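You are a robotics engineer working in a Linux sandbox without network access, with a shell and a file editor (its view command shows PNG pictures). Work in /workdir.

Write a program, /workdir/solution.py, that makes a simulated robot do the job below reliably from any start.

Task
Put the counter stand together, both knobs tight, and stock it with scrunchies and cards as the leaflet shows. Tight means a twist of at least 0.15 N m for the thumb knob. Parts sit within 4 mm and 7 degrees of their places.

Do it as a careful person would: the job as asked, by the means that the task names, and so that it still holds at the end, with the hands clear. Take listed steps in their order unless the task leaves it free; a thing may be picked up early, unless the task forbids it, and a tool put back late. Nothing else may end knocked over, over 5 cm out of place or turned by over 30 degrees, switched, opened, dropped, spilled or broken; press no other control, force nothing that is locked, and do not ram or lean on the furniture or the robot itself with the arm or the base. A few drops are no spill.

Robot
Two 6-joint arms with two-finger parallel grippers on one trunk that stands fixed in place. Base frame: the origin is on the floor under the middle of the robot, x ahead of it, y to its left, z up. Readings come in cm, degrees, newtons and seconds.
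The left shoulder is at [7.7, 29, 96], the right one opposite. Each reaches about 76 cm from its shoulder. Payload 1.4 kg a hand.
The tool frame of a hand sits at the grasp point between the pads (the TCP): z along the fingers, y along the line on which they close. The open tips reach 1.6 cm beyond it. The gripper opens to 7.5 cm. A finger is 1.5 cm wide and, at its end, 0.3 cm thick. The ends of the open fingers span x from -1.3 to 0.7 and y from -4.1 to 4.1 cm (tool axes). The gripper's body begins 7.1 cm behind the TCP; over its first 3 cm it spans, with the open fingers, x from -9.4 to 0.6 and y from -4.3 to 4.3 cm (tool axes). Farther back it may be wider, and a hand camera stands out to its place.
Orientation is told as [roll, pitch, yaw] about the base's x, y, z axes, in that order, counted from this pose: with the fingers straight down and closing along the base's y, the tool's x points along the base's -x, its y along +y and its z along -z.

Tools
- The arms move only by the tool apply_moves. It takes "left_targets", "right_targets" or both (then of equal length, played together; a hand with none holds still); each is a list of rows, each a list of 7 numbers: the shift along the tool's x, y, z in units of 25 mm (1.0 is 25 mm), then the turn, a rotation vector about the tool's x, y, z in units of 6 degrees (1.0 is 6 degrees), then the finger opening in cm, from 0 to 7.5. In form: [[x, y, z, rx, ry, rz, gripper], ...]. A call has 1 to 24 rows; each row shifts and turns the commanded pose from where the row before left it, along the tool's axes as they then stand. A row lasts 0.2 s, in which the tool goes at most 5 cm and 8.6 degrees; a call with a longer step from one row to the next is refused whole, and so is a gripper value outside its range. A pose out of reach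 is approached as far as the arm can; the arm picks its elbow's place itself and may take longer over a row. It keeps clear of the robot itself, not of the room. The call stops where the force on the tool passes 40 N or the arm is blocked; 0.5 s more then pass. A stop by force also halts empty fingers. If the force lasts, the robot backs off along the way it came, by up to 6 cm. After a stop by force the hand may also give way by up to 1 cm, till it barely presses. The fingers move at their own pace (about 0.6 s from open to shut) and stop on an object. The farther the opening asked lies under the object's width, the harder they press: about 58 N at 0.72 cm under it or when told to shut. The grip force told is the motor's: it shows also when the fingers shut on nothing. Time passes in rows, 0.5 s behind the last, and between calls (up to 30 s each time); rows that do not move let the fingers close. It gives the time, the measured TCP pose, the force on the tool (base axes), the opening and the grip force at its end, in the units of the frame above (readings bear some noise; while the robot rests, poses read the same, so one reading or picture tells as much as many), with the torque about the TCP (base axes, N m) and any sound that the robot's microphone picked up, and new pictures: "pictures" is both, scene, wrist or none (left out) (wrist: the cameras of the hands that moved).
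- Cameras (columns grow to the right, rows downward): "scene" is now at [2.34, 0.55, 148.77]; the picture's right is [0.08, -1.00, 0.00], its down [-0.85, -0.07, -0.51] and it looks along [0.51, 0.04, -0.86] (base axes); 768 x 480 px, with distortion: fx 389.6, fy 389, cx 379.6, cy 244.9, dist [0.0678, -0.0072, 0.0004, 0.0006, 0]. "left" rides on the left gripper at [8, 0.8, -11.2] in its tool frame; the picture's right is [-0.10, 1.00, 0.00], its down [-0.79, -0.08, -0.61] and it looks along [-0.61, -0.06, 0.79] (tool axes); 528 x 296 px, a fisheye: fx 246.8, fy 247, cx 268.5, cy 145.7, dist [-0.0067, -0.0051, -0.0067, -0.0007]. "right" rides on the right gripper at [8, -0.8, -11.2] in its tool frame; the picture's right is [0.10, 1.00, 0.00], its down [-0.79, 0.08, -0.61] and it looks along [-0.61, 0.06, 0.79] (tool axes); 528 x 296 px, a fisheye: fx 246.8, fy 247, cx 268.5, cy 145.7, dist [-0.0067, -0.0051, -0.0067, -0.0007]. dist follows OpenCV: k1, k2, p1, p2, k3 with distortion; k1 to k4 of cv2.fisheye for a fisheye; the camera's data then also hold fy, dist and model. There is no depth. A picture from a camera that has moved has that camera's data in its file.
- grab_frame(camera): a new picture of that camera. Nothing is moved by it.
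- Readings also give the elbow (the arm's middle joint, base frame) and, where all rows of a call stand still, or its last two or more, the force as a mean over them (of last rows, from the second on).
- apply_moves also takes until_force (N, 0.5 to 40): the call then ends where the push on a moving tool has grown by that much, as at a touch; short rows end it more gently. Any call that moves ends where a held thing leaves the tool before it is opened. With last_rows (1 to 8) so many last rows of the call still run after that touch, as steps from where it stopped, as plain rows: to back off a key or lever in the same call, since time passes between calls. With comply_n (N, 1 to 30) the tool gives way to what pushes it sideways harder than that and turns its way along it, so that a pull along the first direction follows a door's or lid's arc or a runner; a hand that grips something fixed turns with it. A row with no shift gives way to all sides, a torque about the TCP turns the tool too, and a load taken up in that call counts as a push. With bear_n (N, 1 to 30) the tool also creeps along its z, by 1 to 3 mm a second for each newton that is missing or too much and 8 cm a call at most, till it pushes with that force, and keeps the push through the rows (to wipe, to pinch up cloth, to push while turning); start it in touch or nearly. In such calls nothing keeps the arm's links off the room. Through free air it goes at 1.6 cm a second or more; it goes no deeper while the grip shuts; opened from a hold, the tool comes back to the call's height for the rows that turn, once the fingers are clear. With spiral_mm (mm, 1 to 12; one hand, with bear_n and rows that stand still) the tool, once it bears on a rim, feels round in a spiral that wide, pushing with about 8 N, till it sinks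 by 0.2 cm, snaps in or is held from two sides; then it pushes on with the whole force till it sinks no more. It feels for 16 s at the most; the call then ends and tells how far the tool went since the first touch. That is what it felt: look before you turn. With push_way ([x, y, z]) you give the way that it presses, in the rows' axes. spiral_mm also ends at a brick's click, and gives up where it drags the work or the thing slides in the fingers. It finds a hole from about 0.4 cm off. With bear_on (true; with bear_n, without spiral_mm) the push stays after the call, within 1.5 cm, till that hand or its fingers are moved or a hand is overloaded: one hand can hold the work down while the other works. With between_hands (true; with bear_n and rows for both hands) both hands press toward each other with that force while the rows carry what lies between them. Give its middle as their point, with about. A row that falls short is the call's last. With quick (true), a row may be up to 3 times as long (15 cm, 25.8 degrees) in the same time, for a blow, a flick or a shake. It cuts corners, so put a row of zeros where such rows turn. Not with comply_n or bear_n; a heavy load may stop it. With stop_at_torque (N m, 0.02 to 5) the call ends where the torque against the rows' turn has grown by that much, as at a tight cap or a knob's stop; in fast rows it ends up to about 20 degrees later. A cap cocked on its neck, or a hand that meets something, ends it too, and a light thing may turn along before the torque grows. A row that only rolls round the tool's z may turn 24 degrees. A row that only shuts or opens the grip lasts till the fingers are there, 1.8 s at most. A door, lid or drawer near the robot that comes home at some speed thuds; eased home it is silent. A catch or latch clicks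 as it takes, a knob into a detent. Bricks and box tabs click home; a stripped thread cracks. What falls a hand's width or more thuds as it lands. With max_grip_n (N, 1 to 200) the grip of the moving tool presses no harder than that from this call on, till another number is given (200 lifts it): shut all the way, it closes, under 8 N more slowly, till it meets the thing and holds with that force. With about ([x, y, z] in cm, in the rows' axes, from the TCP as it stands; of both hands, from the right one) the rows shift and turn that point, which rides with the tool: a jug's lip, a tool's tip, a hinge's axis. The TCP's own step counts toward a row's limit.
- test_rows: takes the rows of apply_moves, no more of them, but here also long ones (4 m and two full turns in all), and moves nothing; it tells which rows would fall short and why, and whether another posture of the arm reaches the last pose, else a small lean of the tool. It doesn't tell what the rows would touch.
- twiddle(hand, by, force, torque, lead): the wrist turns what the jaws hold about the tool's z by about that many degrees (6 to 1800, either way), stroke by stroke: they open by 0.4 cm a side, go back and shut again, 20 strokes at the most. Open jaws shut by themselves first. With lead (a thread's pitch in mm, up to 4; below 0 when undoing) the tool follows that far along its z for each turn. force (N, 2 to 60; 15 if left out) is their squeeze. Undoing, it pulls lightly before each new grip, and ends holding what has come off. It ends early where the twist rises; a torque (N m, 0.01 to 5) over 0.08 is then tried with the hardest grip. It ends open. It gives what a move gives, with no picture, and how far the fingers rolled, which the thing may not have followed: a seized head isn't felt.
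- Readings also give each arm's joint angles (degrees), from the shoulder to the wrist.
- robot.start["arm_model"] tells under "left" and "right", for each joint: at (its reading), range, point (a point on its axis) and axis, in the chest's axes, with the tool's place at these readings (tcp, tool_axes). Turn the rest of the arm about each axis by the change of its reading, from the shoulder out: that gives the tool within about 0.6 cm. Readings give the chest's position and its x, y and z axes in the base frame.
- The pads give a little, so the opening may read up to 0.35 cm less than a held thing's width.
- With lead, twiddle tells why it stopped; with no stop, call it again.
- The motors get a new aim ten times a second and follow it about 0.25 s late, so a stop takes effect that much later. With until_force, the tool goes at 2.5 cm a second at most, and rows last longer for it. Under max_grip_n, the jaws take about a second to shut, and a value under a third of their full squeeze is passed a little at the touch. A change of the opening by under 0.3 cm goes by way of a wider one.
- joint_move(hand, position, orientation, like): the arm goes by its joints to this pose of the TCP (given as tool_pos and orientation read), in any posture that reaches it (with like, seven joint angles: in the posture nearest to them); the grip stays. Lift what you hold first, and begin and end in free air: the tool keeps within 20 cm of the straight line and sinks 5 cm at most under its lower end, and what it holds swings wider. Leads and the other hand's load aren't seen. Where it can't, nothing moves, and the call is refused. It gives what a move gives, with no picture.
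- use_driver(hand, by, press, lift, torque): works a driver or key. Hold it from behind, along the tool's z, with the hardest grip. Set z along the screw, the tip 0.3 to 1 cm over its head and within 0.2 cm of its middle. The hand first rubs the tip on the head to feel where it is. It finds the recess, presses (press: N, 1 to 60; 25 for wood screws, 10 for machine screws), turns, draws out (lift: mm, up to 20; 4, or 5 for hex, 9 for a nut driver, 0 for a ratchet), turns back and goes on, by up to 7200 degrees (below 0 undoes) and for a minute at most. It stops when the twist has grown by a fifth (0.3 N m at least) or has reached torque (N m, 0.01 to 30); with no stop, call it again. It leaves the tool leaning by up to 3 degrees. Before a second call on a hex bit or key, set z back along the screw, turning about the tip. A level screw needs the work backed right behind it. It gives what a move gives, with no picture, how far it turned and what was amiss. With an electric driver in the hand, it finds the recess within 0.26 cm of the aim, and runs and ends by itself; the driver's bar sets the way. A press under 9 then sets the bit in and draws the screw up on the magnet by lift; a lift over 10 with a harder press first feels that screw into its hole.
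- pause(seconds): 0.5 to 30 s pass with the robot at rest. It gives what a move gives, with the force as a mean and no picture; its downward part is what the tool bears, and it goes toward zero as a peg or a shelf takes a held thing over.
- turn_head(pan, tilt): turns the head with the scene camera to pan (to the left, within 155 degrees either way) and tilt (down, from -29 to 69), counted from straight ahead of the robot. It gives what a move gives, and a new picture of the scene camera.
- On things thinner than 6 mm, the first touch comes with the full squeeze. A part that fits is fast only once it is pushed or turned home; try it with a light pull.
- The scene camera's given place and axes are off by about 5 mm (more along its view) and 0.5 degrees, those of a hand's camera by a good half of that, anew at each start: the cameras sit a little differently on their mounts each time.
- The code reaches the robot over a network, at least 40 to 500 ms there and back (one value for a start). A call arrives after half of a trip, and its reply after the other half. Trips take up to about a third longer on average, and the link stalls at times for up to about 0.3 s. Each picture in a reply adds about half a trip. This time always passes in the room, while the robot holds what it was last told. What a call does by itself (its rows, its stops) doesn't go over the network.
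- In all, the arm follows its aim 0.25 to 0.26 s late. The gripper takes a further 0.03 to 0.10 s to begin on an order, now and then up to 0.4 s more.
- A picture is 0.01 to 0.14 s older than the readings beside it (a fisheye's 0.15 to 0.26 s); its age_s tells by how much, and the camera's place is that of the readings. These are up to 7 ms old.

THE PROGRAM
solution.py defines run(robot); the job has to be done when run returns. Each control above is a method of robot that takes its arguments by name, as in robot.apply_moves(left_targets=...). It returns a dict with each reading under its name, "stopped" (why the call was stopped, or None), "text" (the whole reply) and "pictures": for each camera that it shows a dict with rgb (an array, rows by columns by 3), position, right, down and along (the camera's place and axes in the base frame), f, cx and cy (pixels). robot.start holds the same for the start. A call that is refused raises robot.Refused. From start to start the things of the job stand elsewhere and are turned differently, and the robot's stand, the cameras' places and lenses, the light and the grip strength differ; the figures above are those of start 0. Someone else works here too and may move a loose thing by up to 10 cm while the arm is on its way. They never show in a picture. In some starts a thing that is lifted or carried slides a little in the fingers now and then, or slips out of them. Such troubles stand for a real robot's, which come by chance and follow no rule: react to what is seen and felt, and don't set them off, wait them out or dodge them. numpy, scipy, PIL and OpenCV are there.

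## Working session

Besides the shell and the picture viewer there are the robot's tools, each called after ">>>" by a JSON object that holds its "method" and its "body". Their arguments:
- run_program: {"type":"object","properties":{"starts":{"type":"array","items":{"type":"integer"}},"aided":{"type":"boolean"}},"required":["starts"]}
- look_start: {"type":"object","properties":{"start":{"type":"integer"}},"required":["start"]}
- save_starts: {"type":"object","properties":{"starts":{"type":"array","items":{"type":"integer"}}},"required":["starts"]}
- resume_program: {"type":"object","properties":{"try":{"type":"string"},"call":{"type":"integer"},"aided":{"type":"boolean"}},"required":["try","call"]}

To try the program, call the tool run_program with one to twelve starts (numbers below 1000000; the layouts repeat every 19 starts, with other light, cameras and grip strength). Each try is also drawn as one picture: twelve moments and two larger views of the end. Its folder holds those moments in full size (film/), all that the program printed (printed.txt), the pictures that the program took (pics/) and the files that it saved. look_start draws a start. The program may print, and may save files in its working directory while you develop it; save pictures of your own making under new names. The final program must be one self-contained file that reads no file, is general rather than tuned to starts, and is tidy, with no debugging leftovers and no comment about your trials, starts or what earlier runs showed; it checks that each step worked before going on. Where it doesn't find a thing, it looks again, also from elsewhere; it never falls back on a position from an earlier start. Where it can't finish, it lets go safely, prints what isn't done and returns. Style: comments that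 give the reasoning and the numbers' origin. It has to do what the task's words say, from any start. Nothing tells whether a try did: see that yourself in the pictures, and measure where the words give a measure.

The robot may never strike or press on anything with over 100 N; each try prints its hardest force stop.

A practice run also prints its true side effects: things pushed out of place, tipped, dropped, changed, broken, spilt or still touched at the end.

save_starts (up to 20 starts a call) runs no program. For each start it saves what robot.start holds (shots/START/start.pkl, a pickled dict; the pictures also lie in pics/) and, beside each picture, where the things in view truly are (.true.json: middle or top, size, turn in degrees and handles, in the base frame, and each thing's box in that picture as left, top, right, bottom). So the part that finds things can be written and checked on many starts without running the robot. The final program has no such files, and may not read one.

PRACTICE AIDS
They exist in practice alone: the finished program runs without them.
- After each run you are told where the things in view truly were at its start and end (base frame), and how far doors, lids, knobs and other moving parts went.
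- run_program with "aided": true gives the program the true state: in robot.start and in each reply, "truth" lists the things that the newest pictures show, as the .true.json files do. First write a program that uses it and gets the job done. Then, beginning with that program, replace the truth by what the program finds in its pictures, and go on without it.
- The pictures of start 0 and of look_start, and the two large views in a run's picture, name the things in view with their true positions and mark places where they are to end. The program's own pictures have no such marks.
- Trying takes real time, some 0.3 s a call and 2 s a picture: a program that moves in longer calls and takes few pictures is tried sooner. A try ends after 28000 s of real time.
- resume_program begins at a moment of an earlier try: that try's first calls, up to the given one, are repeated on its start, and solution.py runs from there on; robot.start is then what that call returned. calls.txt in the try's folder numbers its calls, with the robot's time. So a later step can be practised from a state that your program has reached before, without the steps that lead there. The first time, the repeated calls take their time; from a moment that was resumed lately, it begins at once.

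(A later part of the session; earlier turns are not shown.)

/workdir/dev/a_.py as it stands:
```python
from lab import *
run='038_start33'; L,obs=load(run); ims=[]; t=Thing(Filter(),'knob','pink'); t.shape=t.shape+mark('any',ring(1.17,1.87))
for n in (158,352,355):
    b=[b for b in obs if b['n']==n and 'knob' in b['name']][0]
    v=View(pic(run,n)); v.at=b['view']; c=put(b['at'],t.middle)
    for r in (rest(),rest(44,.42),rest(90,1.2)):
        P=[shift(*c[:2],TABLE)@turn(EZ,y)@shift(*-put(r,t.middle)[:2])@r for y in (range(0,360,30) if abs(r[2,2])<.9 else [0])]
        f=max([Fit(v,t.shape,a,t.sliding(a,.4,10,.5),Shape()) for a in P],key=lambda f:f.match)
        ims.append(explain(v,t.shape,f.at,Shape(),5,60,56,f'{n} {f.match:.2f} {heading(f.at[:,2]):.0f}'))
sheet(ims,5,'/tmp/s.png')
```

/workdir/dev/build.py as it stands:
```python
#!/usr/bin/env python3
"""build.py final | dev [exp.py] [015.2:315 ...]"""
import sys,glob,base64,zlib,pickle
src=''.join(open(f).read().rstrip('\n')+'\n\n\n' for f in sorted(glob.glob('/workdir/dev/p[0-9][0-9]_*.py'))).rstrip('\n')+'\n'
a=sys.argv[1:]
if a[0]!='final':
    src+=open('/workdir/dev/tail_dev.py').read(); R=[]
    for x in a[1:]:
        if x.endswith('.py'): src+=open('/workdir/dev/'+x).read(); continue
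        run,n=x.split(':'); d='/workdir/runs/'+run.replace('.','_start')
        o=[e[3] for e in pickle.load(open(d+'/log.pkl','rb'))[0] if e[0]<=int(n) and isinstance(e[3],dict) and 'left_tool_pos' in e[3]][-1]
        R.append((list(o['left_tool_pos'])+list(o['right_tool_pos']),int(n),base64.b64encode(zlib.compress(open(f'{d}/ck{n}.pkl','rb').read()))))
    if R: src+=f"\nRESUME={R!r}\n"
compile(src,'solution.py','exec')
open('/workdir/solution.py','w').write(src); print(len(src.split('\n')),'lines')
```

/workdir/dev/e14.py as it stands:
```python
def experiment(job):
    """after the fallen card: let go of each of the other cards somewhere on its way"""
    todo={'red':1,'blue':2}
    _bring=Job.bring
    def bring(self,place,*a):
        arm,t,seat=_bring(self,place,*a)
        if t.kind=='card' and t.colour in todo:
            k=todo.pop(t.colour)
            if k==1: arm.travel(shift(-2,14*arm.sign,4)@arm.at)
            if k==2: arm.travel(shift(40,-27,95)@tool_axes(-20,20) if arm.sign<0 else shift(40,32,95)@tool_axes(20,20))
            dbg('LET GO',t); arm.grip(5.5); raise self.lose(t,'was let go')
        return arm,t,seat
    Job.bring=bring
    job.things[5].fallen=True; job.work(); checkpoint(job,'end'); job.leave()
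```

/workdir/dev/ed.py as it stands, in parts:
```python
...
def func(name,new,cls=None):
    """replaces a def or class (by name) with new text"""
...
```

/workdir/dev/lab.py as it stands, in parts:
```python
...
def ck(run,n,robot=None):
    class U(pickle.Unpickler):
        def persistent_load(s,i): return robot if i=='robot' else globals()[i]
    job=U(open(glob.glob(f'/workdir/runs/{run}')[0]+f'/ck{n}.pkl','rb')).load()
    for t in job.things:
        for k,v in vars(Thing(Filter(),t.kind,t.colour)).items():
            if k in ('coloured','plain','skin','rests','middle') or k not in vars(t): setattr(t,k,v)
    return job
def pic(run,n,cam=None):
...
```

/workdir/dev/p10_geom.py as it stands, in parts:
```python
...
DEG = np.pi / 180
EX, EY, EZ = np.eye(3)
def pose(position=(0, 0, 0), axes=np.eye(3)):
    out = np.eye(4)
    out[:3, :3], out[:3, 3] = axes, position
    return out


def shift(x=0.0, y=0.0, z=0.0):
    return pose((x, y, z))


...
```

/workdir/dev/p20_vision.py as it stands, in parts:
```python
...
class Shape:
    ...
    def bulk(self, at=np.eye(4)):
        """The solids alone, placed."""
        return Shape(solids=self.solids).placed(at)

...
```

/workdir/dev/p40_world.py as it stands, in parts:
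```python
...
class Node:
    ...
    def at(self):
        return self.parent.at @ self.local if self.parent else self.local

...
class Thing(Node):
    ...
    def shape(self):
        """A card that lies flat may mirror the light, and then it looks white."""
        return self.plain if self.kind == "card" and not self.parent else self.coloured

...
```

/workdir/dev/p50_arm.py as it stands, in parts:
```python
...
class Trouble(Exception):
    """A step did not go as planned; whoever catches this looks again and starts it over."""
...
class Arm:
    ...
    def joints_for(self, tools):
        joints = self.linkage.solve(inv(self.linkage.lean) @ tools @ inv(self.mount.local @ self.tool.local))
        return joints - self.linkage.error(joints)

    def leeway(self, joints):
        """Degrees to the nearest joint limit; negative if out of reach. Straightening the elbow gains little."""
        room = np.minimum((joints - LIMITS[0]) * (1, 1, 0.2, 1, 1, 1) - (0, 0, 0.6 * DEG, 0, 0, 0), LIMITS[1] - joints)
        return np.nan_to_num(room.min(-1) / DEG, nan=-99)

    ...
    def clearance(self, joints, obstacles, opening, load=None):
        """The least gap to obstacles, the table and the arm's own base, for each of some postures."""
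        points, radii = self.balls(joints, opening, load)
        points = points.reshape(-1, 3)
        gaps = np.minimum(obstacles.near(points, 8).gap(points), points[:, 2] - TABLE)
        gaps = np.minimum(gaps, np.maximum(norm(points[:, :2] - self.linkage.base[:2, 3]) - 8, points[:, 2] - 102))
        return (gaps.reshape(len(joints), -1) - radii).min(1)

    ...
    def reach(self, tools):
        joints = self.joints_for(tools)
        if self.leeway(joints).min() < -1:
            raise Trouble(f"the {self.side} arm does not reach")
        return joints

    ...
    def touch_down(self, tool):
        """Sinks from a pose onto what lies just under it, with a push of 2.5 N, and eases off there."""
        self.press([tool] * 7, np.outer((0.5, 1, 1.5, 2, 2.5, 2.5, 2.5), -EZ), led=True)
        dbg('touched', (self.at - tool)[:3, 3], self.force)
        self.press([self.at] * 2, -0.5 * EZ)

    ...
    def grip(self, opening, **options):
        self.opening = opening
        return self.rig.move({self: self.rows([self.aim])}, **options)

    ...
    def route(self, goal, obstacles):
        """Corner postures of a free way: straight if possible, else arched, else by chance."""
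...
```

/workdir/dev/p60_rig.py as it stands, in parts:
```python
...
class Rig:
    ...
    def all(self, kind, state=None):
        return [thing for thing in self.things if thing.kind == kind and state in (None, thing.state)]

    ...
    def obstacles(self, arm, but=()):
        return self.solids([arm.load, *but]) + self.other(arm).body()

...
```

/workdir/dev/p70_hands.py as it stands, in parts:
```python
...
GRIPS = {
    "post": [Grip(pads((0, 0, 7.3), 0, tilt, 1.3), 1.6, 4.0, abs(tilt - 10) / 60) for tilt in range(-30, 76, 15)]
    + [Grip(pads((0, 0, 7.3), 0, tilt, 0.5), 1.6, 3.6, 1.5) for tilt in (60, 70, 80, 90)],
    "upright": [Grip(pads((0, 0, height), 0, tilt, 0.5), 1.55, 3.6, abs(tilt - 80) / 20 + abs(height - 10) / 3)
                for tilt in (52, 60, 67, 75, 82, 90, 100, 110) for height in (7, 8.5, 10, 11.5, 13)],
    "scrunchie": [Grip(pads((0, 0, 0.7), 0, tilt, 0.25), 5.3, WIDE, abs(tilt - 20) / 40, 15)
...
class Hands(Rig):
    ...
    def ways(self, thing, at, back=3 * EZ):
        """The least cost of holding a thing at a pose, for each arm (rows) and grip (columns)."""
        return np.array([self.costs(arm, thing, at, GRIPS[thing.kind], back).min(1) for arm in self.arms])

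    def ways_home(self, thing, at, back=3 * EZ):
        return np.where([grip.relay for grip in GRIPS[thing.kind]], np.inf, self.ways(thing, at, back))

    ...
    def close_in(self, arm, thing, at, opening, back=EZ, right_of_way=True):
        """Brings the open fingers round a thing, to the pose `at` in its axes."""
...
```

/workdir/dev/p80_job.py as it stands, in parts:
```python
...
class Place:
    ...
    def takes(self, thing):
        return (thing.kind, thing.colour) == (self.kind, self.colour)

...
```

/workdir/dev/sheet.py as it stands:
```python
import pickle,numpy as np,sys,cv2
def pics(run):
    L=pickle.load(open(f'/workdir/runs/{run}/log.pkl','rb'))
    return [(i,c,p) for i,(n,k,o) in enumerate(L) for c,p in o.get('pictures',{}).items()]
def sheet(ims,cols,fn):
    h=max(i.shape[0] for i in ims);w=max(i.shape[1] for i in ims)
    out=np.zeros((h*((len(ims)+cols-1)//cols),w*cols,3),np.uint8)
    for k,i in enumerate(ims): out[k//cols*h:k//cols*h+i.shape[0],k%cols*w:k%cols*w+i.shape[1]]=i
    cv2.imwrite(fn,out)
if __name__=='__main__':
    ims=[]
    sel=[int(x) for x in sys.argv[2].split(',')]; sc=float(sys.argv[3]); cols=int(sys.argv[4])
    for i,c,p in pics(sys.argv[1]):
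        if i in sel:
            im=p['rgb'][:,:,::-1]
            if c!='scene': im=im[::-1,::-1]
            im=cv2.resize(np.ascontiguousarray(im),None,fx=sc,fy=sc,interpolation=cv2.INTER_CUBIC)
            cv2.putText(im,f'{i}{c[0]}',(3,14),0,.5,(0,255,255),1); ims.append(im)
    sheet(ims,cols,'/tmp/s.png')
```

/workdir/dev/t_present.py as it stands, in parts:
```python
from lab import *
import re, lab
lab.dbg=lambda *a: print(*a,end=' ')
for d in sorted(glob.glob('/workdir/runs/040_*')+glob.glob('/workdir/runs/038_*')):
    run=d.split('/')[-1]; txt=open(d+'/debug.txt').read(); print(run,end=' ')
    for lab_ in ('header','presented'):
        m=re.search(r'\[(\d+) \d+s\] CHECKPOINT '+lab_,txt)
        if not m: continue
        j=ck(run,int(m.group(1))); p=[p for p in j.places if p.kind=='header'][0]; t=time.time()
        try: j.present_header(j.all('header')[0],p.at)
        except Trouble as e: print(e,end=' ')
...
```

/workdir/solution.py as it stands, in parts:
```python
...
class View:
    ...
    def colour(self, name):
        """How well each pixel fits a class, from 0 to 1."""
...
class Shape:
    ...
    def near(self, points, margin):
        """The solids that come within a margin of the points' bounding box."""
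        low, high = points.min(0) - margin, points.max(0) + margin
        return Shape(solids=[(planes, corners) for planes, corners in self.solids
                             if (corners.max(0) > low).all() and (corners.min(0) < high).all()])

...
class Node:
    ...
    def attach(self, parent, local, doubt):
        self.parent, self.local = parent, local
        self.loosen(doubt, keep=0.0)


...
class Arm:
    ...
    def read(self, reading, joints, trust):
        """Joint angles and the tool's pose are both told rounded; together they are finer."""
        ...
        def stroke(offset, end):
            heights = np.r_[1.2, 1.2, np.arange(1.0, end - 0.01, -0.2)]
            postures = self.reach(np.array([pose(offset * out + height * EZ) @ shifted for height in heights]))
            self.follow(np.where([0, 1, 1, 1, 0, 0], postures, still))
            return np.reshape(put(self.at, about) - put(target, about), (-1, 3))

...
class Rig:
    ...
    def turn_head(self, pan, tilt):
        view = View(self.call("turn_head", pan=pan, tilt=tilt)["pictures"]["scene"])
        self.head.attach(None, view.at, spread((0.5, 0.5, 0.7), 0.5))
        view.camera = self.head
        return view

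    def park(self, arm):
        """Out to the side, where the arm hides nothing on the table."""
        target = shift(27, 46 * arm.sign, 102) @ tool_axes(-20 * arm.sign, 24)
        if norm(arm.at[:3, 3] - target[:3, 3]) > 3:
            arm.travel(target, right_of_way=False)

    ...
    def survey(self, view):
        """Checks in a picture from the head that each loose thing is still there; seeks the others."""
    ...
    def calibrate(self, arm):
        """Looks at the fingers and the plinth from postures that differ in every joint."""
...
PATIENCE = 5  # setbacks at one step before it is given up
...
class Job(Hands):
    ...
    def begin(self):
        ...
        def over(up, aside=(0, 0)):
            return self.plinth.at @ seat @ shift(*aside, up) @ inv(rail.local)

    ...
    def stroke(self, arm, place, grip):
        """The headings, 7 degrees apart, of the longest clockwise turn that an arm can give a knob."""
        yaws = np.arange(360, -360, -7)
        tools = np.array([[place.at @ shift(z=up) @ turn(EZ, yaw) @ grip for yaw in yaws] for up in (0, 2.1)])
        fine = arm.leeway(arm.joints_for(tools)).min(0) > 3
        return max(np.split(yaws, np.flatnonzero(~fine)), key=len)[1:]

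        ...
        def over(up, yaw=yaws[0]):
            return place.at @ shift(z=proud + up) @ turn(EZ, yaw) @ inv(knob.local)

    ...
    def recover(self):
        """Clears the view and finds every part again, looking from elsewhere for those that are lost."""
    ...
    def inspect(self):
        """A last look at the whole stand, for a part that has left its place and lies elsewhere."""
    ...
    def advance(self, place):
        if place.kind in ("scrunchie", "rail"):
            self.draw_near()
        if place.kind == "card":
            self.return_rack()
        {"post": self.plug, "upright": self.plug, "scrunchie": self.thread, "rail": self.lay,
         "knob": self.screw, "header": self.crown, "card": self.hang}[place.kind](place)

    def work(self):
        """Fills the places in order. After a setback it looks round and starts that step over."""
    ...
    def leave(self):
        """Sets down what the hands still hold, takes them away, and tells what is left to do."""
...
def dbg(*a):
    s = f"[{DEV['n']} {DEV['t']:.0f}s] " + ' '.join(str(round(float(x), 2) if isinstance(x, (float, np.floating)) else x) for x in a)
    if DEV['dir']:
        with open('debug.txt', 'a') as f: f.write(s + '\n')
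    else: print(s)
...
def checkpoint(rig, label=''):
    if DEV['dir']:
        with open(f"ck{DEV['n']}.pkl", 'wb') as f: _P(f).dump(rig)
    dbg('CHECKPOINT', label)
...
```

```bash
cd /workdir/dev; ./E <<'E'
sub('''        try:
            self.close_in(arm, thing, spin @ grip.at, grip.opening)
        except Trouble:
            arm.dead_ends.append(thing.at @ spin @ grip.at)
            raise
''','''        self.close_in(arm, thing, spin @ grip.at, grip.opening)
''')
sub('''        for tool in arm.dead_ends[-6:]:  # a pose that the arm has just failed to get to is not tried again
            leeway[(abs(tools - tool) < (0.1, 0.1, 0.1, 1)).all((-1, -2))] = 2.01
''','')
sub('''        return np.where((gap > 0.1) | brushing,''','''        for tool in arm.dead_ends:
            awkward += 40 * (abs(pose(back) @ tools - tool) < (0.1, 0.1, 0.1, 1)).all((-1, -2))
        return np.where((gap > 0.1) | brushing,''')
sub('''        raise Trouble(f"no free way for the {self.side} arm")
''','''        return []
''')
sub('''        postures = [self.linkage.read]
        for corner in self.route(goal, self.rig.obstacles(self)):
''','''        postures, corners = [self.linkage.read], self.route(goal, self.rig.obstacles(self))
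        if not corners:
            self.dead_ends.append(target)
            raise Trouble(f"no free way for the {self.side} arm")
        for corner in corners:
''')
sub('''        self.load, self.hold, self.way_out = None, None, None
''','''        self.load, self.hold, self.way_out = None, None, None
        self.dead_ends = []  # poses to which no way was found
''')
E
cat >> tail_dev.py <<'E'
        if 'dead_ends' not in vars(a): a.dead_ends=[]
E
sed -i 's/^    return job$/    for a in job.arms: a.dead_ends=vars(a).get("dead_ends",[])\n    return job/' lab.py
./build.py dev e14.py 041.43:884
```

```text
2474 lines
```

>>> {"method": "resume_program", "body": {"try": "041_start43", "call": 884, "aided": true}}

```text
start 43: the program ran to its end; ended at 1556 s after 13 calls; force stops 0; side effects: none; picture: runs/043_start43/film.png
truly, at the start (base frame, cm): stand plinth middle [54.2, 4.9, 75.3], turned -96.0 degrees; stand upright middle [23.2, 12.3, 74.8], turned 87.0 degrees; scrunchie post middle [36.8, 21.1, 78.4], turned -127.0 degrees; stand upright middle [31.8, 16.1, 74.8], turned 88.0 degrees; scrunchie post middle [39.7, 12.5, 78.4], turned -90.0 degrees; hook rail middle [36.4, -8.3, 75.3], turned -78.0 degrees; header card middle [61.6, -34.2, 77.6], turned -99.0 degrees; hang card middle [52.4, -37.0, 78.8], turned -99.0 degrees; hang card middle [47.3, -27.6, 78.8], turned -99.0 degrees; hang card middle [45.9, -35.9, 78.8], turned -99.0 degrees; hang card middle [53.8, -28.7, 78.8], turned -99.0 degrees; stand scrunchie middle [62.7, 32.2, 74.7], turned -117.0 degrees; stand scrunchie middle [32.1, 33.9, 74.7], turned -12.0 degrees; stand scrunchie middle [52.0, 35.0, 74.7], turned 167.0 degrees; stand scrunchie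 middle [39.7, 52.5, 74.7], turned -103.0 degrees; stand scrunchie middle [57.8, 53.4, 74.7], turned -43.0 degrees
truly, at the end (base frame, cm): stand plinth middle [40.4, 1.6, 75.3], turned -95.0 degrees; stand upright middle [44.1, 12.8, 83.4], turned -7.0 degrees; scrunchie post middle [40.1, 19.2, 79.2], turned -126.0 degrees; stand upright middle [42.2, -10.1, 83.4], turned -8.0 degrees; scrunchie post middle [37.3, -15.9, 79.2], turned -95.0 degrees; hook rail middle [40.6, 1.5, 90.9], turned -95.0 degrees; header card middle [43.2, 1.2, 94.2], turned -95.0 degrees; hang card middle [52.1, -37.2, 78.8], turned -101.0 degrees; hang card middle [39.3, 4.2, 87.9], turned -94.0 degrees; hang card middle [29.8, -0.2, 74.4], turned -95.0 degrees; hang card middle [54.4, -29.3, 78.8], turned -101.0 degrees; stand scrunchie middle [40.4, 19.1, 77.3], turned -134.0 degrees; stand scrunchie middle [40.3, 19.1, 78.7], turned -75.0 degrees; stand scrunchie middle [37.4, -15.9, 80.1], turned 116.0 degrees; stand scrunchie middle [37.4, -16.1, 77.3], turned 179.0 degrees; stand scrunchie middle [37.6, -16.0, 78.7], turned -107.0 degrees
Not done: green card, red card, blue card.
```

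```bash
cd /workdir/dev; ./D 043.43 884 1300 110
```

```text
[892] fallen green card [29.99 0.48 74.27] [-1. 0.06 0. ] [([43.2, 1.2, 94.2], [91.2, 97.2], -95.0), ([52.1, -
[892] CHECKPOINT green card
[892] TROUBLE no way to move the green card
[894] CHECKPOINT green card
[894] TROUBLE no way to move the green card
[895] CHECKPOINT green card
[895] TROUBLE no way to move the green card
[896] CHECKPOINT green card
[896] TROUBLE no way to move the green card
[897] CHECKPOINT green card
[897] TROUBLE no way to move the green card
[897] CHECKPOINT end
[897] cpu 18.21
```

```bash
cd /workdir/dev; ./E <<'E'
sub('''0, tilt, 0.1, roll), 4.4, 6.0, 12, 20,''','''0, tilt, -0.2, roll), 4.4, 6.0, 12, 20,''')
sub('''            arm.touch_down(arm.at)
''','''            arm.touch_down(shift(z=-0.3) @ thing.at @ grip.at)
''')
E
cat > t_l2.py <<'E'
from lab import *
import lab
lab.dbg=print
j=ck(sys.argv[1],int(sys.argv[2])); c=[t for t in j.all('card') if t.colour==sys.argv[3]][0]
G=GRIPS['card']; n=len(G)//2
p=[p for p in j.places if p.takes(c)][0]; on=j.ways_home(c,p.at@shift(x=-1.2),-3.4*p.at[:3,0])
h=j.ways(c,c.at,4*EZ)
for a,g in np.argwhere(np.isfinite(h[:,:n])):
    arm=j.arms[a]; T=shift(z=4)@c.at@G[g].at; q=arm.reach(T); arm.opening=G[g].opening
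    t=time.time(); r=len(arm.route(q,j.obstacles(arm)))
    print(a,g,round(h[a,g],1),round(on[a,g],1),(q/DEG).round(),arm.clearance(q[None],j.obstacles(arm),max(arm.width,6)),r,round(time.time()-t,1))
E
OMP_NUM_THREADS=1 python3 t_l2.py 043_start43 894 green
```

```text
(no output)
```

```bash
cd /workdir/dev; cat >> t_l2.py <<'E'
if not np.isfinite(h).any():
  for a,arm in enumerate(j.arms):
    for g in range(5,n):
        T=np.array([c.at@G[g].at,shift(z=4)@c.at@G[g].at]); q=arm.joints_for(T)
        if arm.leeway(q).min()>-5:
            print(a,(1.2,3.2,5.3,7.3)[(g-5)//14],45+15*((g-5)%14//2),(g-5)%2,arm.leeway(q).min().round(),{str(t):arm.clearance(q,t.shape.bulk(t.at) if t else j.room,6).round(1).tolist() for t in j.things+[None] if t is not c and arm.clearance(q,t.shape.bulk(t.at) if t else j.room,6).min()<0.15})
E
OMP_NUM_THREADS=1 python3 t_l2.py 043_start43 894 green
```

```text
(no output)
```

```bash
cd /workdir/dev; sed -i 's/^if not np.isfinite(h).any():/print(np.argwhere(np.isfinite(h)).tolist())\nif not np.isfinite(h[:,:n]).any():/' t_l2.py; OMP_NUM_THREADS=1 python3 t_l2.py 043_start43 894 green | cut -c1-200
```

```text
[[0, 69], [1, 69]]
0 1.2 45 0 -2.0 {'wood plinth': [-1.6, 1.8], 'wood rack': [-1.6, 2.4], 'pink header': [-1.6, 2.4], 'red card': [-1.6, 2.4], 'orange card': [-1.6, 2.4], 'blue card': [-1.6, 2.4], 'white rail': [-1.6, 2
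0 1.2 45 1 21.0 {'wood plinth': [0.1, 1.7], 'wood rack': [0.1, 4.1], 'pink header': [0.1, 4.1], 'red card': [0.1, 4.1], 'orange card': [0.1, 4.1], 'blue card': [0.1, 4.1], 'white rail': [0.1, 1.9], 'w
0 1.2 60 0 -3.0 {'wood plinth': [0.1, 1.7], 'wood rack': [0.1, 4.1], 'pink header': [0.1, 4.1], 'red card': [0.1, 4.1], 'orange card': [0.1, 3.8], 'blue card': [0.1, 4.1], 'white rail': [0.1, 1.9], 'w
0 1.2 60 1 18.0 {'white rail': [0.2, -0.2]}
0 1.2 75 1 16.0 {'orange card': [-1.2, -1.2], 'white rail': [-0.4, -1.1]}
0 1.2 90 1 12.0 {'wood plinth': [0.0, 1.7], 'pink header': [-2.3, -2.3], 'orange card': [-1.6, -1.0], 'white rail': [-2.8, -2.3]}
0 1.2 105 1 8.0 {'wood plinth': [-0.6, 1.7], 'pink header': [-3.5, -2.5], 'orange card': [-0.8, -0.9], 'white rail': [-3.6, -2.8]}
0 1.2 120 1 -4.0 {'wood plinth': [-1.4, 1.6], 'pink header': [-2.7, -0.9], 'orange card': [-0.4, -1.1], 'white rail': [-2.0, -2.0]}
0 3.2 45 0 3.0 {'wood plinth': [-1.6, 2.4], 'wood rack': [-1.6, 2.4], 'pink header': [-1.6, 2.4], 'red card': [-1.6, 2.4], 'orange card': [-1.6, 2.4], 'blue card': [-1.6, 2.4], 'white rail': [-1.6, 2.
0 3.2 45 1 21.0 {'wood plinth': [0.1, 3.7], 'wood rack': [0.1, 4.1], 'pink header': [0.1, 4.1], 'red card': [0.1, 4.1], 'orange card': [0.1, 4.1], 'blue card': [0.1, 4.1], 'white rail': [0.1, 3.9], 'w
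0 3.2 60 0 0.0 {'None': [-0.2, 0.2]}
0 3.2 60 1 19.0 {'None': [-1.7, -0.5]}
0 3.2 75 0 -4.0 {'white rail': [-0.7, 1.2]}
0 3.2 75 1 16.0 {'white rail': [0.1, -1.0]}
0 3.2 90 1 13.0 {'pink header': [-0.2, -0.2], 'orange card': [-1.5, -1.6], 'white rail': [-1.6, -2.0]}
0 3.2 105 1 10.0 {'pink header': [-3.3, -2.8], 'orange card': [-1.5, -0.9], 'white rail': [-3.9, -2.8]}
0 3.2 120 1 4.0 {'wood plinth': [-1.3, 2.0], 'pink header': [-1.5, -2.9], 'orange card': [-0.6, -0.9], 'white rail': [-2.0, -3.4]}
0 5.3 45 0 7.0 {'wood plinth': [-1.6, 2.4], 'wood rack': [-1.6, 2.4], 'pink header': [-1.6, 2.4], 'red card': [-1.6, 2.4], 'orange card': [-1.6, 2.4], 'blue card': [-1.6, 2.4], 'white rail': [-1.6, 2.
0 5.3 45 1 21.0 {'wood plinth': [0.1, 4.1], 'wood rack': [0.1, 4.1], 'pink header': [0.1, 4.1], 'red card': [0.1, 4.1], 'orange card': [0.1, 4.1], 'blue card': [0.1, 4.1], 'white rail': [0.1, 4.1], 'w
0 5.3 60 0 4.0 {'None': [-1.8, -1.9]}
0 5.3 60 1 20.0 {'None': [-3.8, -0.5]}
0 5.3 75 0 -1.0 {'None': [-0.2, -0.0]}
0 5.3 75 1 17.0 {'None': [-1.1, 2.9]}
0 5.3 90 1 14.0 {'white rail': [-1.4, 0.1]}
0 5.3 105 1 11.0 {'pink header': [-2.7, -2.8], 'orange card': [-1.5, -1.4], 'white rail': [-3.9, -2.8]}
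0 5.3 120 1 7.0 {'wood plinth': [-1.3, 2.6], 'pink header': [-3.6, -2.8], 'orange card': [-0.9, -0.9], 'white rail': [-2.6, -2.9]}
0 7.3 45 0 12.0 {'wood plinth': [-1.6, 2.4], 'wood rack': [-1.6, 2.4], 'pink header': [-1.6, 2.4], 'red card': [-1.6, 2.4], 'orange card': [-1.6, 2.4], 'blue card': [-1.6, 2.4], 'white rail': [-1.6, 2
0 7.3 45 1 22.0 {'wood plinth': [0.1, 4.1], 'wood rack': [0.1, 4.1], 'pink header': [0.1, 4.1], 'red card': [0.1, 4.1], 'orange card': [0.1, 4.1], 'blue card': [0.1, 4.1], 'white rail': [0.1, 4.1], 'w
0 7.3 60 0 8.0 {'None': [-3.7, -3.3]}
0 7.3 60 1 20.0 {'None': [-3.9, -0.5]}
0 7.3 75 0 2.0 {'None': [-2.2, -1.6]}
0 7.3 75 1 18.0 {'None': [-1.1, 2.9]}
0 7.3 90 0 -5.0 {'white rail': [0.3, -0.4], 'None': [0.1, 0.3]}
0 7.3 90 1 15.0 {'white rail': [-1.4, 0.4]}
0 7.3 105 1 12.0 {'pink header': [-0.7, -0.7], 'orange card': [-0.5, -0.5], 'white rail': [-2.9, -1.2]}
0 7.3 120 1 8.0 {'wood plinth': [-1.3, 2.7], 'pink header': [-3.5, -3.5], 'orange card': [-1.3, -1.3], 'white rail': [-4.1, -4.2]}
1 1.2 45 0 6.0 {'wood plinth': [-1.6, 1.8], 'wood rack': [-1.6, 2.4], 'pink header': [-1.6, 2.4], 'red card': [-1.6, 2.4], 'orange card': [-1.6, 2.4], 'blue card': [-1.6, 2.4], 'white rail': [-1.6, 2.
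1 1.2 45 1 18.0 {'wood plinth': [0.1, 1.7], 'wood rack': [0.1, 4.1], 'pink header': [0.1, 4.1], 'red card': [0.1, 4.1], 'orange card': [0.1, 4.1], 'blue card': [0.1, 4.1], 'white rail': [0.1, 1.9], 'w
1 1.2 60 0 5.0 {'None': [-0.2, 1.9]}
1 1.2 60 1 16.0 {'white rail': [0.2, -0.2]}
1 1.2 75 0 1.0 {'orange card': [-0.0, -0.0], 'white rail': [-0.9, 0.9]}
1 1.2 75 1 14.0 {'orange card': [-1.2, -1.2], 'white rail': [-0.9, -1.1]}
1 1.2 90 0 -4.0 {'pink header': [0.3, -0.0], 'white rail': [0.3, -1.1]}
1 1.2 90 1 11.0 {'wood plinth': [0.0, 1.7], 'pink header': [-1.7, -1.7], 'orange card': [-2.0, -1.1], 'white rail': [-2.8, -2.3]}
1 1.2 105 1 7.0 {'wood plinth': [-0.6, 1.7], 'pink header': [-3.9, -2.5], 'orange card': [-0.8, -0.9], 'white rail': [-3.6, -2.8]}
1 3.2 45 0 11.0 {'wood plinth': [-1.6, 2.4], 'wood rack': [-1.6, 2.4], 'pink header': [-1.6, 2.4], 'red card': [-1.6, 2.4], 'orange card': [-1.6, 2.4], 'blue card': [-1.6, 2.4], 'white rail': [-1.6, 2
1 3.2 45 1 18.0 {'wood plinth': [0.1, 3.7], 'wood rack': [0.1, 4.1], 'pink header': [0.1, 4.1], 'red card': [0.1, 4.1], 'orange card': [0.1, 4.1], 'blue card': [0.1, 4.1], 'white rail': [0.1, 3.9], 'w
1 3.2 60 0 8.0 {'None': [-0.2, 0.2]}
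1 3.2 60 1 16.0 {'None': [-1.7, -0.5]}
1 3.2 75 0 4.0 {'white rail': [-0.7, 1.2]}
1 3.2 75 1 14.0 {'white rail': [-0.8, -1.0]}
1 3.2 90 0 -2.0 {'orange card': [0.1, 0.1], 'white rail': [0.3, -0.5]}
1 3.2 90 1 12.0 {'orange card': [-3.6, -1.6], 'white rail': [-2.2, -2.0]}
1 3.2 105 1 8.0 {'pink header': [-2.9, -3.5], 'orange card': [-1.5, -0.9], 'white rail': [-3.7, -2.8]}
1 3.2 120 1 -3.0 {'wood plinth': [-1.3, 1.9], 'pink header': [-1.7, -2.9], 'orange card': [-0.6, -0.9], 'white rail': [-2.2, -3.4]}
1 5.3 45 0 16.0 {'wood plinth': [-1.6, 2.4], 'wood rack': [-1.6, 2.4], 'pink header': [-1.6, 2.4], 'red card': [-1.6, 2.4], 'orange card': [-1.6, 2.4], 'blue card': [-1.6, 2.4], 'white rail': [-1.6, 2
1 5.3 45 1 18.0 {'wood plinth': [0.1, 4.1], 'wood rack': [0.1, 4.1], 'pink header': [0.1, 4.1], 'red card': [0.1, 4.1], 'orange card': [0.1, 4.1], 'blue card': [0.1, 4.1], 'white rail': [0.1, 4.1], 'w
1 5.3 60 0 12.0 {'None': [-1.7, -1.9]}
1 5.3 60 1 17.0 {'None': [-3.8, -0.5]}
1 5.3 75 0 7.0 {'None': [-0.2, -0.0]}
1 5.3 75 1 15.0 {'None': [-1.2, 2.8]}
1 5.3 90 0 1.0 {'orange card': [0.1, 0.1], 'white rail': [0.3, -0.5]}
1 5.3 90 1 13.0 {'orange card': [-1.4, 0.2], 'white rail': [-2.2, 0.1]}
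1 5.3 105 1 10.0 {'pink header': [-2.0, -2.1], 'orange card': [-1.8, -1.6], 'white rail': [-3.2, -2.8]}
1 5.3 120 1 3.0 {'wood plinth': [-1.3, 2.6], 'pink header': [-3.9, -3.2], 'orange card': [-0.9, -0.9], 'white rail': [-3.1, -2.9]}
1 7.3 45 0 18.0 {'wood plinth': [-1.6, 2.4], 'wood rack': [-1.6, 2.4], 'pink header': [-1.6, 2.4], 'red card': [-1.6, 2.4], 'orange card': [-1.6, 2.4], 'blue card': [-1.6, 2.4], 'white rail': [-1.6, 2
1 7.3 45 1 18.0 {'wood plinth': [0.1, 4.1], 'wood rack': [0.1, 4.1], 'pink header': [0.1, 4.1], 'red card': [0.1, 4.1], 'orange card': [0.1, 4.1], 'blue card': [0.1, 4.1], 'white rail': [0.1, 4.1], 'w
1 7.3 60 0 16.0 {'None': [-3.7, -3.3]}
1 7.3 60 1 17.0 {'None': [-3.9, -0.5]}
1 7.3 75 0 10.0 {'None': [-2.2, -1.6]}
1 7.3 75 1 16.0 {'None': [-1.1, 2.9]}
1 7.3 90 0 4.0 {'white rail': [0.3, -0.4], 'None': [0.1, 0.3]}
1 7.3 90 1 13.0 {'white rail': [-1.6, 0.4]}
1 7.3 105 0 -4.0 {'white rail': [0.3, -0.5]}
1 7.3 105 1 11.0 {'pink header': [0.0, 0.0], 'orange card': [-3.8, -2.4], 'white rail': [-3.1, -1.2]}
1 7.3 120 1 7.0 {'wood plinth': [-1.3, 2.7], 'pink header': [-3.2, -3.2], 'orange card': [-2.0, -1.3], 'white rail': [-4.1, -3.8]}
```

```bash
cd /workdir/dev; ./E <<'E'
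sub('''for tilt in range(45, 136, 15) for roll''','''for tilt in range(48, 133, 14) for roll''')
E
head -13 t_l2.py > a_.py; OMP_NUM_THREADS=1 python3 a_.py 043_start43 894 green 2>&1| cut -c1-200 | head -20; ./build.py dev e14.py 041.43:884
```

```text
  File "/workdir/dev/a_.py", line 13
    if not np.isfinite(h[:,:n]).any():
IndentationError: expected an indented block after 'if' statement on line 13
2474 lines
```

>>> {"method": "resume_program", "body": {"try": "041_start43", "call": 884, "aided": true}}

```text
start 43: the program ran to its end; ended at 1904 s after 194 calls; force stops 0; side effects: none; picture: runs/044_start43/film.png
truly, at the start (base frame, cm): stand plinth middle [54.2, 4.9, 75.3], turned -96.0 degrees; stand upright middle [23.2, 12.3, 74.8], turned 87.0 degrees; scrunchie post middle [36.8, 21.1, 78.4], turned -127.0 degrees; stand upright middle [31.8, 16.1, 74.8], turned 88.0 degrees; scrunchie post middle [39.7, 12.5, 78.4], turned -90.0 degrees; hook rail middle [36.4, -8.3, 75.3], turned -78.0 degrees; header card middle [61.6, -34.2, 77.6], turned -99.0 degrees; hang card middle [52.4, -37.0, 78.8], turned -99.0 degrees; hang card middle [47.3, -27.6, 78.8], turned -99.0 degrees; hang card middle [45.9, -35.9, 78.8], turned -99.0 degrees; hang card middle [53.8, -28.7, 78.8], turned -99.0 degrees; stand scrunchie middle [62.7, 32.2, 74.7], turned -117.0 degrees; stand scrunchie middle [32.1, 33.9, 74.7], turned -12.0 degrees; stand scrunchie middle [52.0, 35.0, 74.7], turned 167.0 degrees; stand scrunchie middle [39.7, 52.5, 74.7], turned -103.0 degrees; stand scrunchie middle [57.8, 53.4, 74.7], turned -43.0 degrees
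truly, at the end (base frame, cm): stand plinth middle [40.4, 1.6, 75.3], turned -95.0 degrees; stand upright middle [44.1, 12.8, 83.4], turned -7.0 degrees; scrunchie post middle [40.1, 19.2, 79.2], turned -126.0 degrees; stand upright middle [42.2, -10.1, 83.4], turned -8.0 degrees; scrunchie post middle [37.3, -15.9, 79.2], turned -95.0 degrees; hook rail middle [40.6, 1.5, 90.9], turned -95.0 degrees; header card middle [43.2, 1.2, 94.2], turned -95.0 degrees; hang card middle [39.7, 9.4, 87.9], turned 86.0 degrees; hang card middle [39.3, 4.2, 87.9], turned -94.0 degrees; hang card middle [38.8, -0.9, 87.9], turned 85.0 degrees; hang card middle [38.3, -6.1, 87.9], turned -94.0 degrees; stand scrunchie middle [40.4, 19.1, 77.3], turned -134.0 degrees; stand scrunchie middle [40.3, 19.1, 78.7], turned -75.0 degrees; stand scrunchie middle [37.4, -15.9, 80.1], turned 116.0 degrees; stand scrunchie middle [37.4, -16.1, 77.3], turned 179.0 degrees; stand scrunchie middle [37.6, -16.0, 78.7], turned -107.0 degrees
The stand is built and stocked.
```

```bash
cd /workdir/dev; ./D 044.43 884 1300 100
```

```text
[892] fallen green card [29.98 0.48 74.27] [-1. 0.06 -0. ] [([43.2, 1.2, 94.2], [91.2, 97.2], -95.0)
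[892] CHECKPOINT green card
[901] touched [ 0.08 -0.06 0.44] [-2.4 -2.7 7.9]
[910] touched [0.18 0.07 0.02] [-3. -0.7 4.1]
[921] touched [ 0.03 -0.12 -0.04] [1.2 0.6 5.7]
[927] card [-4.22 -0.01 0.35 1.03 -2.22 0.05]
[929] card [-3.62 0.09 0.51 0.12 -0.03 0.42]
[933] card [-1.29 0.12 0.45 0.01 0.38 0.03]
[937] hangs [-1.17 -0.19 0.08 -3.3 0.25 -0.26] [([37.8, -0.9, 87.9], [83.6, 92.3], 85.0)]
[944] hangs [-0.23 -0.18 0.04 -3.87 0.59 -0.45] [([38.8, -0.9, 87.9], [83.5, 92.3], 85.0)]
[944] CHECKPOINT red card
[960] LET GO red card
[961] > apply_moves heard: thud
[961] TROUBLE the red card was let go
[970] fallen red card [28.58 -2.81 74.23] [-1. 0.05 -0.01] [([43.2, 1.2, 94.2], [91.2, 97.2], -95.0)
[970] CHECKPOINT red card
[979] touched [0.06 0.09 0.23] [-0.1 1.3 6. ]
[988] touched [ 0.5 0.01 -0.19] [-3.1 -0.3 3. ]
[999] touched [-0.07 -0.05 0.06] [-1.6 0.9 5.5]
[1004] card [-4.23 -0.05 -0.17 -0.3 -2.57 0.15]
[1006] card [-3.69 -0.03 0.19 0.06 -0.56 -0.28]
[1011] card [-1.14 -0.33 0.59 -0.87 -0.4 -0.2 ]
[1018] hangs [-1.17 0.02 0.03 0.48 0.43 -0.84] [([38.7, 9.4, 87.9], [83.7, 92.2], 85.0)]
[1024] hangs [-0.16 0.13 0.01 1.73 0.4 -0.01] [([39.7, 9.4, 87.9], [83.6, 92.3], 86.0)]
[1024] CHECKPOINT blue card
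[1036] LET GO blue card
[1037] > apply_moves heard: thud
[1037] TROUBLE the blue card was let go
[1045] fallen blue card [ 44.03 -28.17 75.44] [ 0.9 -0.31 0.31] [([43.2, 1.2, 94.2], [91.2, 97.2], -
[1045] CHECKPOINT blue card
[1053] touched [ 0.26 -0.03 -0.05] [-0.7 -0.8 3. ]
[1058] card [-4.93 0.27 -0.31 0.2 1.67 0.19]
[1060] card [-3.55 0.17 0.2 -0.12 -0.66 0.33]
[1063] card [-1.28 0.03 0.31 -0.14 -0.2 0.27]
[1067] hangs [-1.21 0. 0.03 -0.28 -0.47 0.57] [([37.3, -6.0, 87.9], [83.7, 92.2], -94.0)]
[1073] hangs [-0.2 -0.06 0.03 -1.3 0.12 -0.09] [([38.3, -6.1, 87.9], [83.6, 92.2], -94.0)]
[1078] inspect pink header 1.0 28.75 True
[1078] inspect red card 0.6 37.94 True
[1078] inspect orange card 0.6 39.85 True
[1078] inspect green card 0.66 39.83 True
[1078] inspect blue card 0.77 41.59 True
[1078] inspect white rail 0.62 126.89 True
[1078] inspect white upright 0.85 9.89 True
[1078] inspect white upright 1.0 2.55 False
[1078] inspect purple scrunchie 0.0 6.57 False
[1078] inspect pink scrunchie 0.13 19.05 False
[1078] inspect white scrunchie 1.0 17.72 True
[1078] inspect teal scrunchie 0.0 6.07 False
[1078] inspect yellow scrunchie 0.0 9.1 False
[1078] inspect white scrunchie 1.0 17.91 True
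[1078] inspect pink knob 0.98 11.19 True
[1078] inspect pink knob 1.0 11.09 True
[1078] inspect wood post 0.74 7.5 True
[1078] inspect wood post 0.91 5.98 True
[1078] CHECKPOINT end
[1078] cpu 23.62
```

```bash
cd /workdir/dev; cat p10_geom.py; ls /workdir/runs/044_start43 /workdir/runs/044_start43/film | tr '\n' ' '; grep -nE "dbg\(|hook\(|checkpoint\(" p[0-9]*.py | grep -vE ":\s+(dbg|hook|checkpoint)\(" 
```

```text
import contextlib
import itertools

import cv2
import numpy as np
from scipy.spatial import ConvexHull
from scipy.spatial.transform import Rotation

# ---------------------------------------------------------------- poses
# A pose is a 4 x 4 matrix, lengths are in cm. A "twist" is a small change of a
# pose in its own axes: three shifts, then a rotation vector in radians.

DEG = np.pi / 180
EX, EY, EZ = np.eye(3)


def pose(position=(0, 0, 0), axes=np.eye(3)):
    out = np.eye(4)
    out[:3, :3], out[:3, 3] = axes, position
    return out


def shift(x=0.0, y=0.0, z=0.0):
    return pose((x, y, z))


def rot(vector):
    return cv2.Rodrigues(np.array(vector, float))[0]


def turn(axis, degrees):
    return pose(axes=rot(np.asarray(axis) * degrees * DEG))


def inv(at):
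    return pose(-at[:3, :3].T @ at[:3, 3], at[:3, :3].T)


def moved(at, twist):
    return at @ pose(twist[:3], rot(twist[3:]))


def twist_to(start, end):
    step = inv(start) @ end
    return np.r_[step[:3, 3], Rotation.from_matrix(step[:3, :3]).as_rotvec()]


def twist_map(at):
    """Matrix that turns a twist of a frame into the twist of the pose `at` riding on it."""
    back = at[:3, :3].T
    return np.block([[back, back @ np.cross(at[:3, 3], np.eye(3))], [np.zeros((3, 3)), back]])


def put(at, points):
    return np.asarray(points, float) @ at[:3, :3].T + at[:3, 3]


def norm(vectors):
    return np.linalg.norm(vectors, axis=-1)


def unit(vectors):
    return np.asarray(vectors) / np.maximum(norm(vectors), 1e-9)[..., None]


def heading(vector):
    return np.arctan2(vector[1], vector[0]) / DEG


def wrap(degrees, period=360):
    return (degrees + period / 2) % period - period / 2


def angle(a, b):
    return np.arccos(np.clip(unit(a) @ unit(b), -1, 1)) / DEG


def spread(cm, degrees):
    """Covariance of a twist from its standard deviations (one or three of each)."""
    return np.diag(np.r_[np.ones(3) * cm + 1e-3, (np.ones(3) * degrees + 1e-2) * DEG] ** 2)


/workdir/runs/044_start43: calls.txt ck1024.pkl ck1045.pkl ck1078.pkl ck892.pkl ck944.pkl ck970.pkl debug.txt film film.png log.pkl pics printed.txt solution.py  /workdir/runs/044_start43/film: 00_1519s.png 01_1525s.png 02_1525s.png 03_1607s.png 04_1686s.png 05_1686s.png 06_1776s.png 07_1836s.png 08_1837s.png 09_1903s.png 10_1904s.png 11_1904s.png 
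```

```bash
cd /workdir/dev; ./E <<'E'
sub('''import contextlib
import itertools
''','''"""Builds the counter stand and stocks it, in the order of its leaflet.

1. The two posts and the two uprights go into the plinth, which is then slid near.
2. Three scrunchies go onto each post.
3. The rail goes over the uprights' studs, and both knobs are screwed tight.
4. The header goes into the rail's slot, and each card onto the hook of its colour.

The parts fit within a millimetre, while the arms are soft and read their pose some
millimetres and degrees wrong. So the program fits the parts' outlines in its pictures,
which calibrates the arms as it goes, and it looks before and after each step. A step
that goes wrong is begun anew after a look round.
"""

import contextlib
import itertools
''')
func('wrap','')
func('angle','')
func('begin','''    def begin(self):
        """Clears the view, finds the parts, and calibrates the arms on them."""
        for arm in self.arms:
            self.park(arm)
        for pan, tilt in ((0, 55), (10, 50), (-10, 60)):
            self.survey(self.turn_head(pan, tilt))
            if self.plinth.state != "lost":
                break
        else:
            raise Trouble("the plinth is not in sight")
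        for arm in self.arms:
            self.calibrate(arm)
            self.park(arm)
        self.calibrated = True
''')
sub('''        self.rack_stood = None
        sides,''','''        self.calibrated, self.rack_stood = False, None
        sides,''')
func('work','''    def work(self):
        """Fills the places in order. After a setback it looks round and starts that step over."""
        setbacks, upset = [], True
        while True:
            place = next((place for place in self.places if not place.done), None)
            if setbacks.count(place) == PATIENCE:
                return
            try:
                if not self.calibrated:
                    self.begin()
                elif upset:
                    upset = False
                    self.recover()
                elif place:
                    checkpoint(self, place.name)
                    self.advance(place)
                else:
                    return self.inspect()
            except (Trouble, self.robot.Refused, np.linalg.LinAlgError) as trouble:
                print(f"Setback: {trouble}.")
                dbg('TROUBLE', trouble)
                setbacks.append(place)
                upset = True
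''')
sub('''    job.begin()
    job.work()
    checkpoint(job, 'end')
    job.leave()''','''    try:
        job.work()
        checkpoint(job, 'end')
    finally:
        job.leave()''')
sub('''                place.finished = True
                knob.attach(''','''                print(f"The {place.name} is tight at {twist:.2f} N m.")
                place.finished = True
                knob.attach(''')
sub('''        dbg('stroke', arm.side, len(yaws), arm.hold.cost)
''','''        dbg('stroke', arm.side, len(yaws), arm.hold.cost)
        if len(yaws) < 5:
            raise Trouble(f"the {place.name} cannot be turned as it is held")
''')
sub('''        yaws = self.stroke(arm, place, grip)
        self.park''','''        yaws = self.stroke(arm, place, grip)
        if len(yaws) < 5:
            raise Trouble(f"the {place.name} is too far away to be turned")
        self.park''')
sub('if out > -0.3 and','if out > -0.25 and')
E
python3 - <<'E'
s=open('/workdir/dev/build.py').read()
s=s.replace("compile(src,","""else:
    import re
    src=re.sub(r'(?m)^ +(dbg|hook|checkpoint)\\(.*\\n','',src); src=re.sub(r'\\n{4,}','\\n\\n\\n',src)
compile(src,""")
open('/workdir/dev/build.py','w').write(s)
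E
cat > lint.py <<'E'
import ast,builtins,re,collections,symtable
src=open('/workdir/solution.py').read(); t=ast.parse(src)
top=symtable.symtable(src,'s','exec'); G={s.get_name() for s in top.get_symbols() if s.is_assigned() or s.is_imported()}
def walk(tb):
    for s in tb.get_symbols():
        if s.is_global() and s.is_referenced() and s.get_name() not in G and not hasattr(builtins,s.get_name()): print('UNDEFINED',s.get_name(),tb.get_name())
    for c in tb.get_children(): walk(c)
walk(top)
loads=collections.Counter([n.id for n in ast.walk(t) if isinstance(n,ast.Name) and isinstance(n.ctx,ast.Load)]+[n.attr for n in ast.walk(t) if isinstance(n,ast.Attribute) and isinstance(n.ctx,ast.Load)])
defs={n.name for n in ast.walk(t) if isinstance(n,(ast.FunctionDef,ast.ClassDef))}|G|{n.attr for n in ast.walk(t) if isinstance(n,ast.Attribute) and isinstance(n.ctx,ast.Store)}
print('unused',[d for d in defs if not loads[d] and not d.startswith('__')])
for f in ast.walk(t):
    if isinstance(f,ast.FunctionDef):
        L={n.id for n in ast.walk(f) if isinstance(n,ast.Name) and isinstance(n.ctx,ast.Load)}
        u={n.id for n in ast.walk(f) if isinstance(n,ast.Name) and isinstance(n.ctx,ast.Store)}|{a.arg for a in f.args.args}
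        u-=L|{'_','self'}
        if u: print('unused local',f.name,u)
print('long',[i+1 for i,l in enumerate(src.split('\n')) if len(l)>130], len(src.split('\n')))
E
./build.py final; python3 lint.py; ./build.py dev
```

```text
2351 lines
unused []
long [1463, 1728, 1840, 1848] 2351
2480 lines
```

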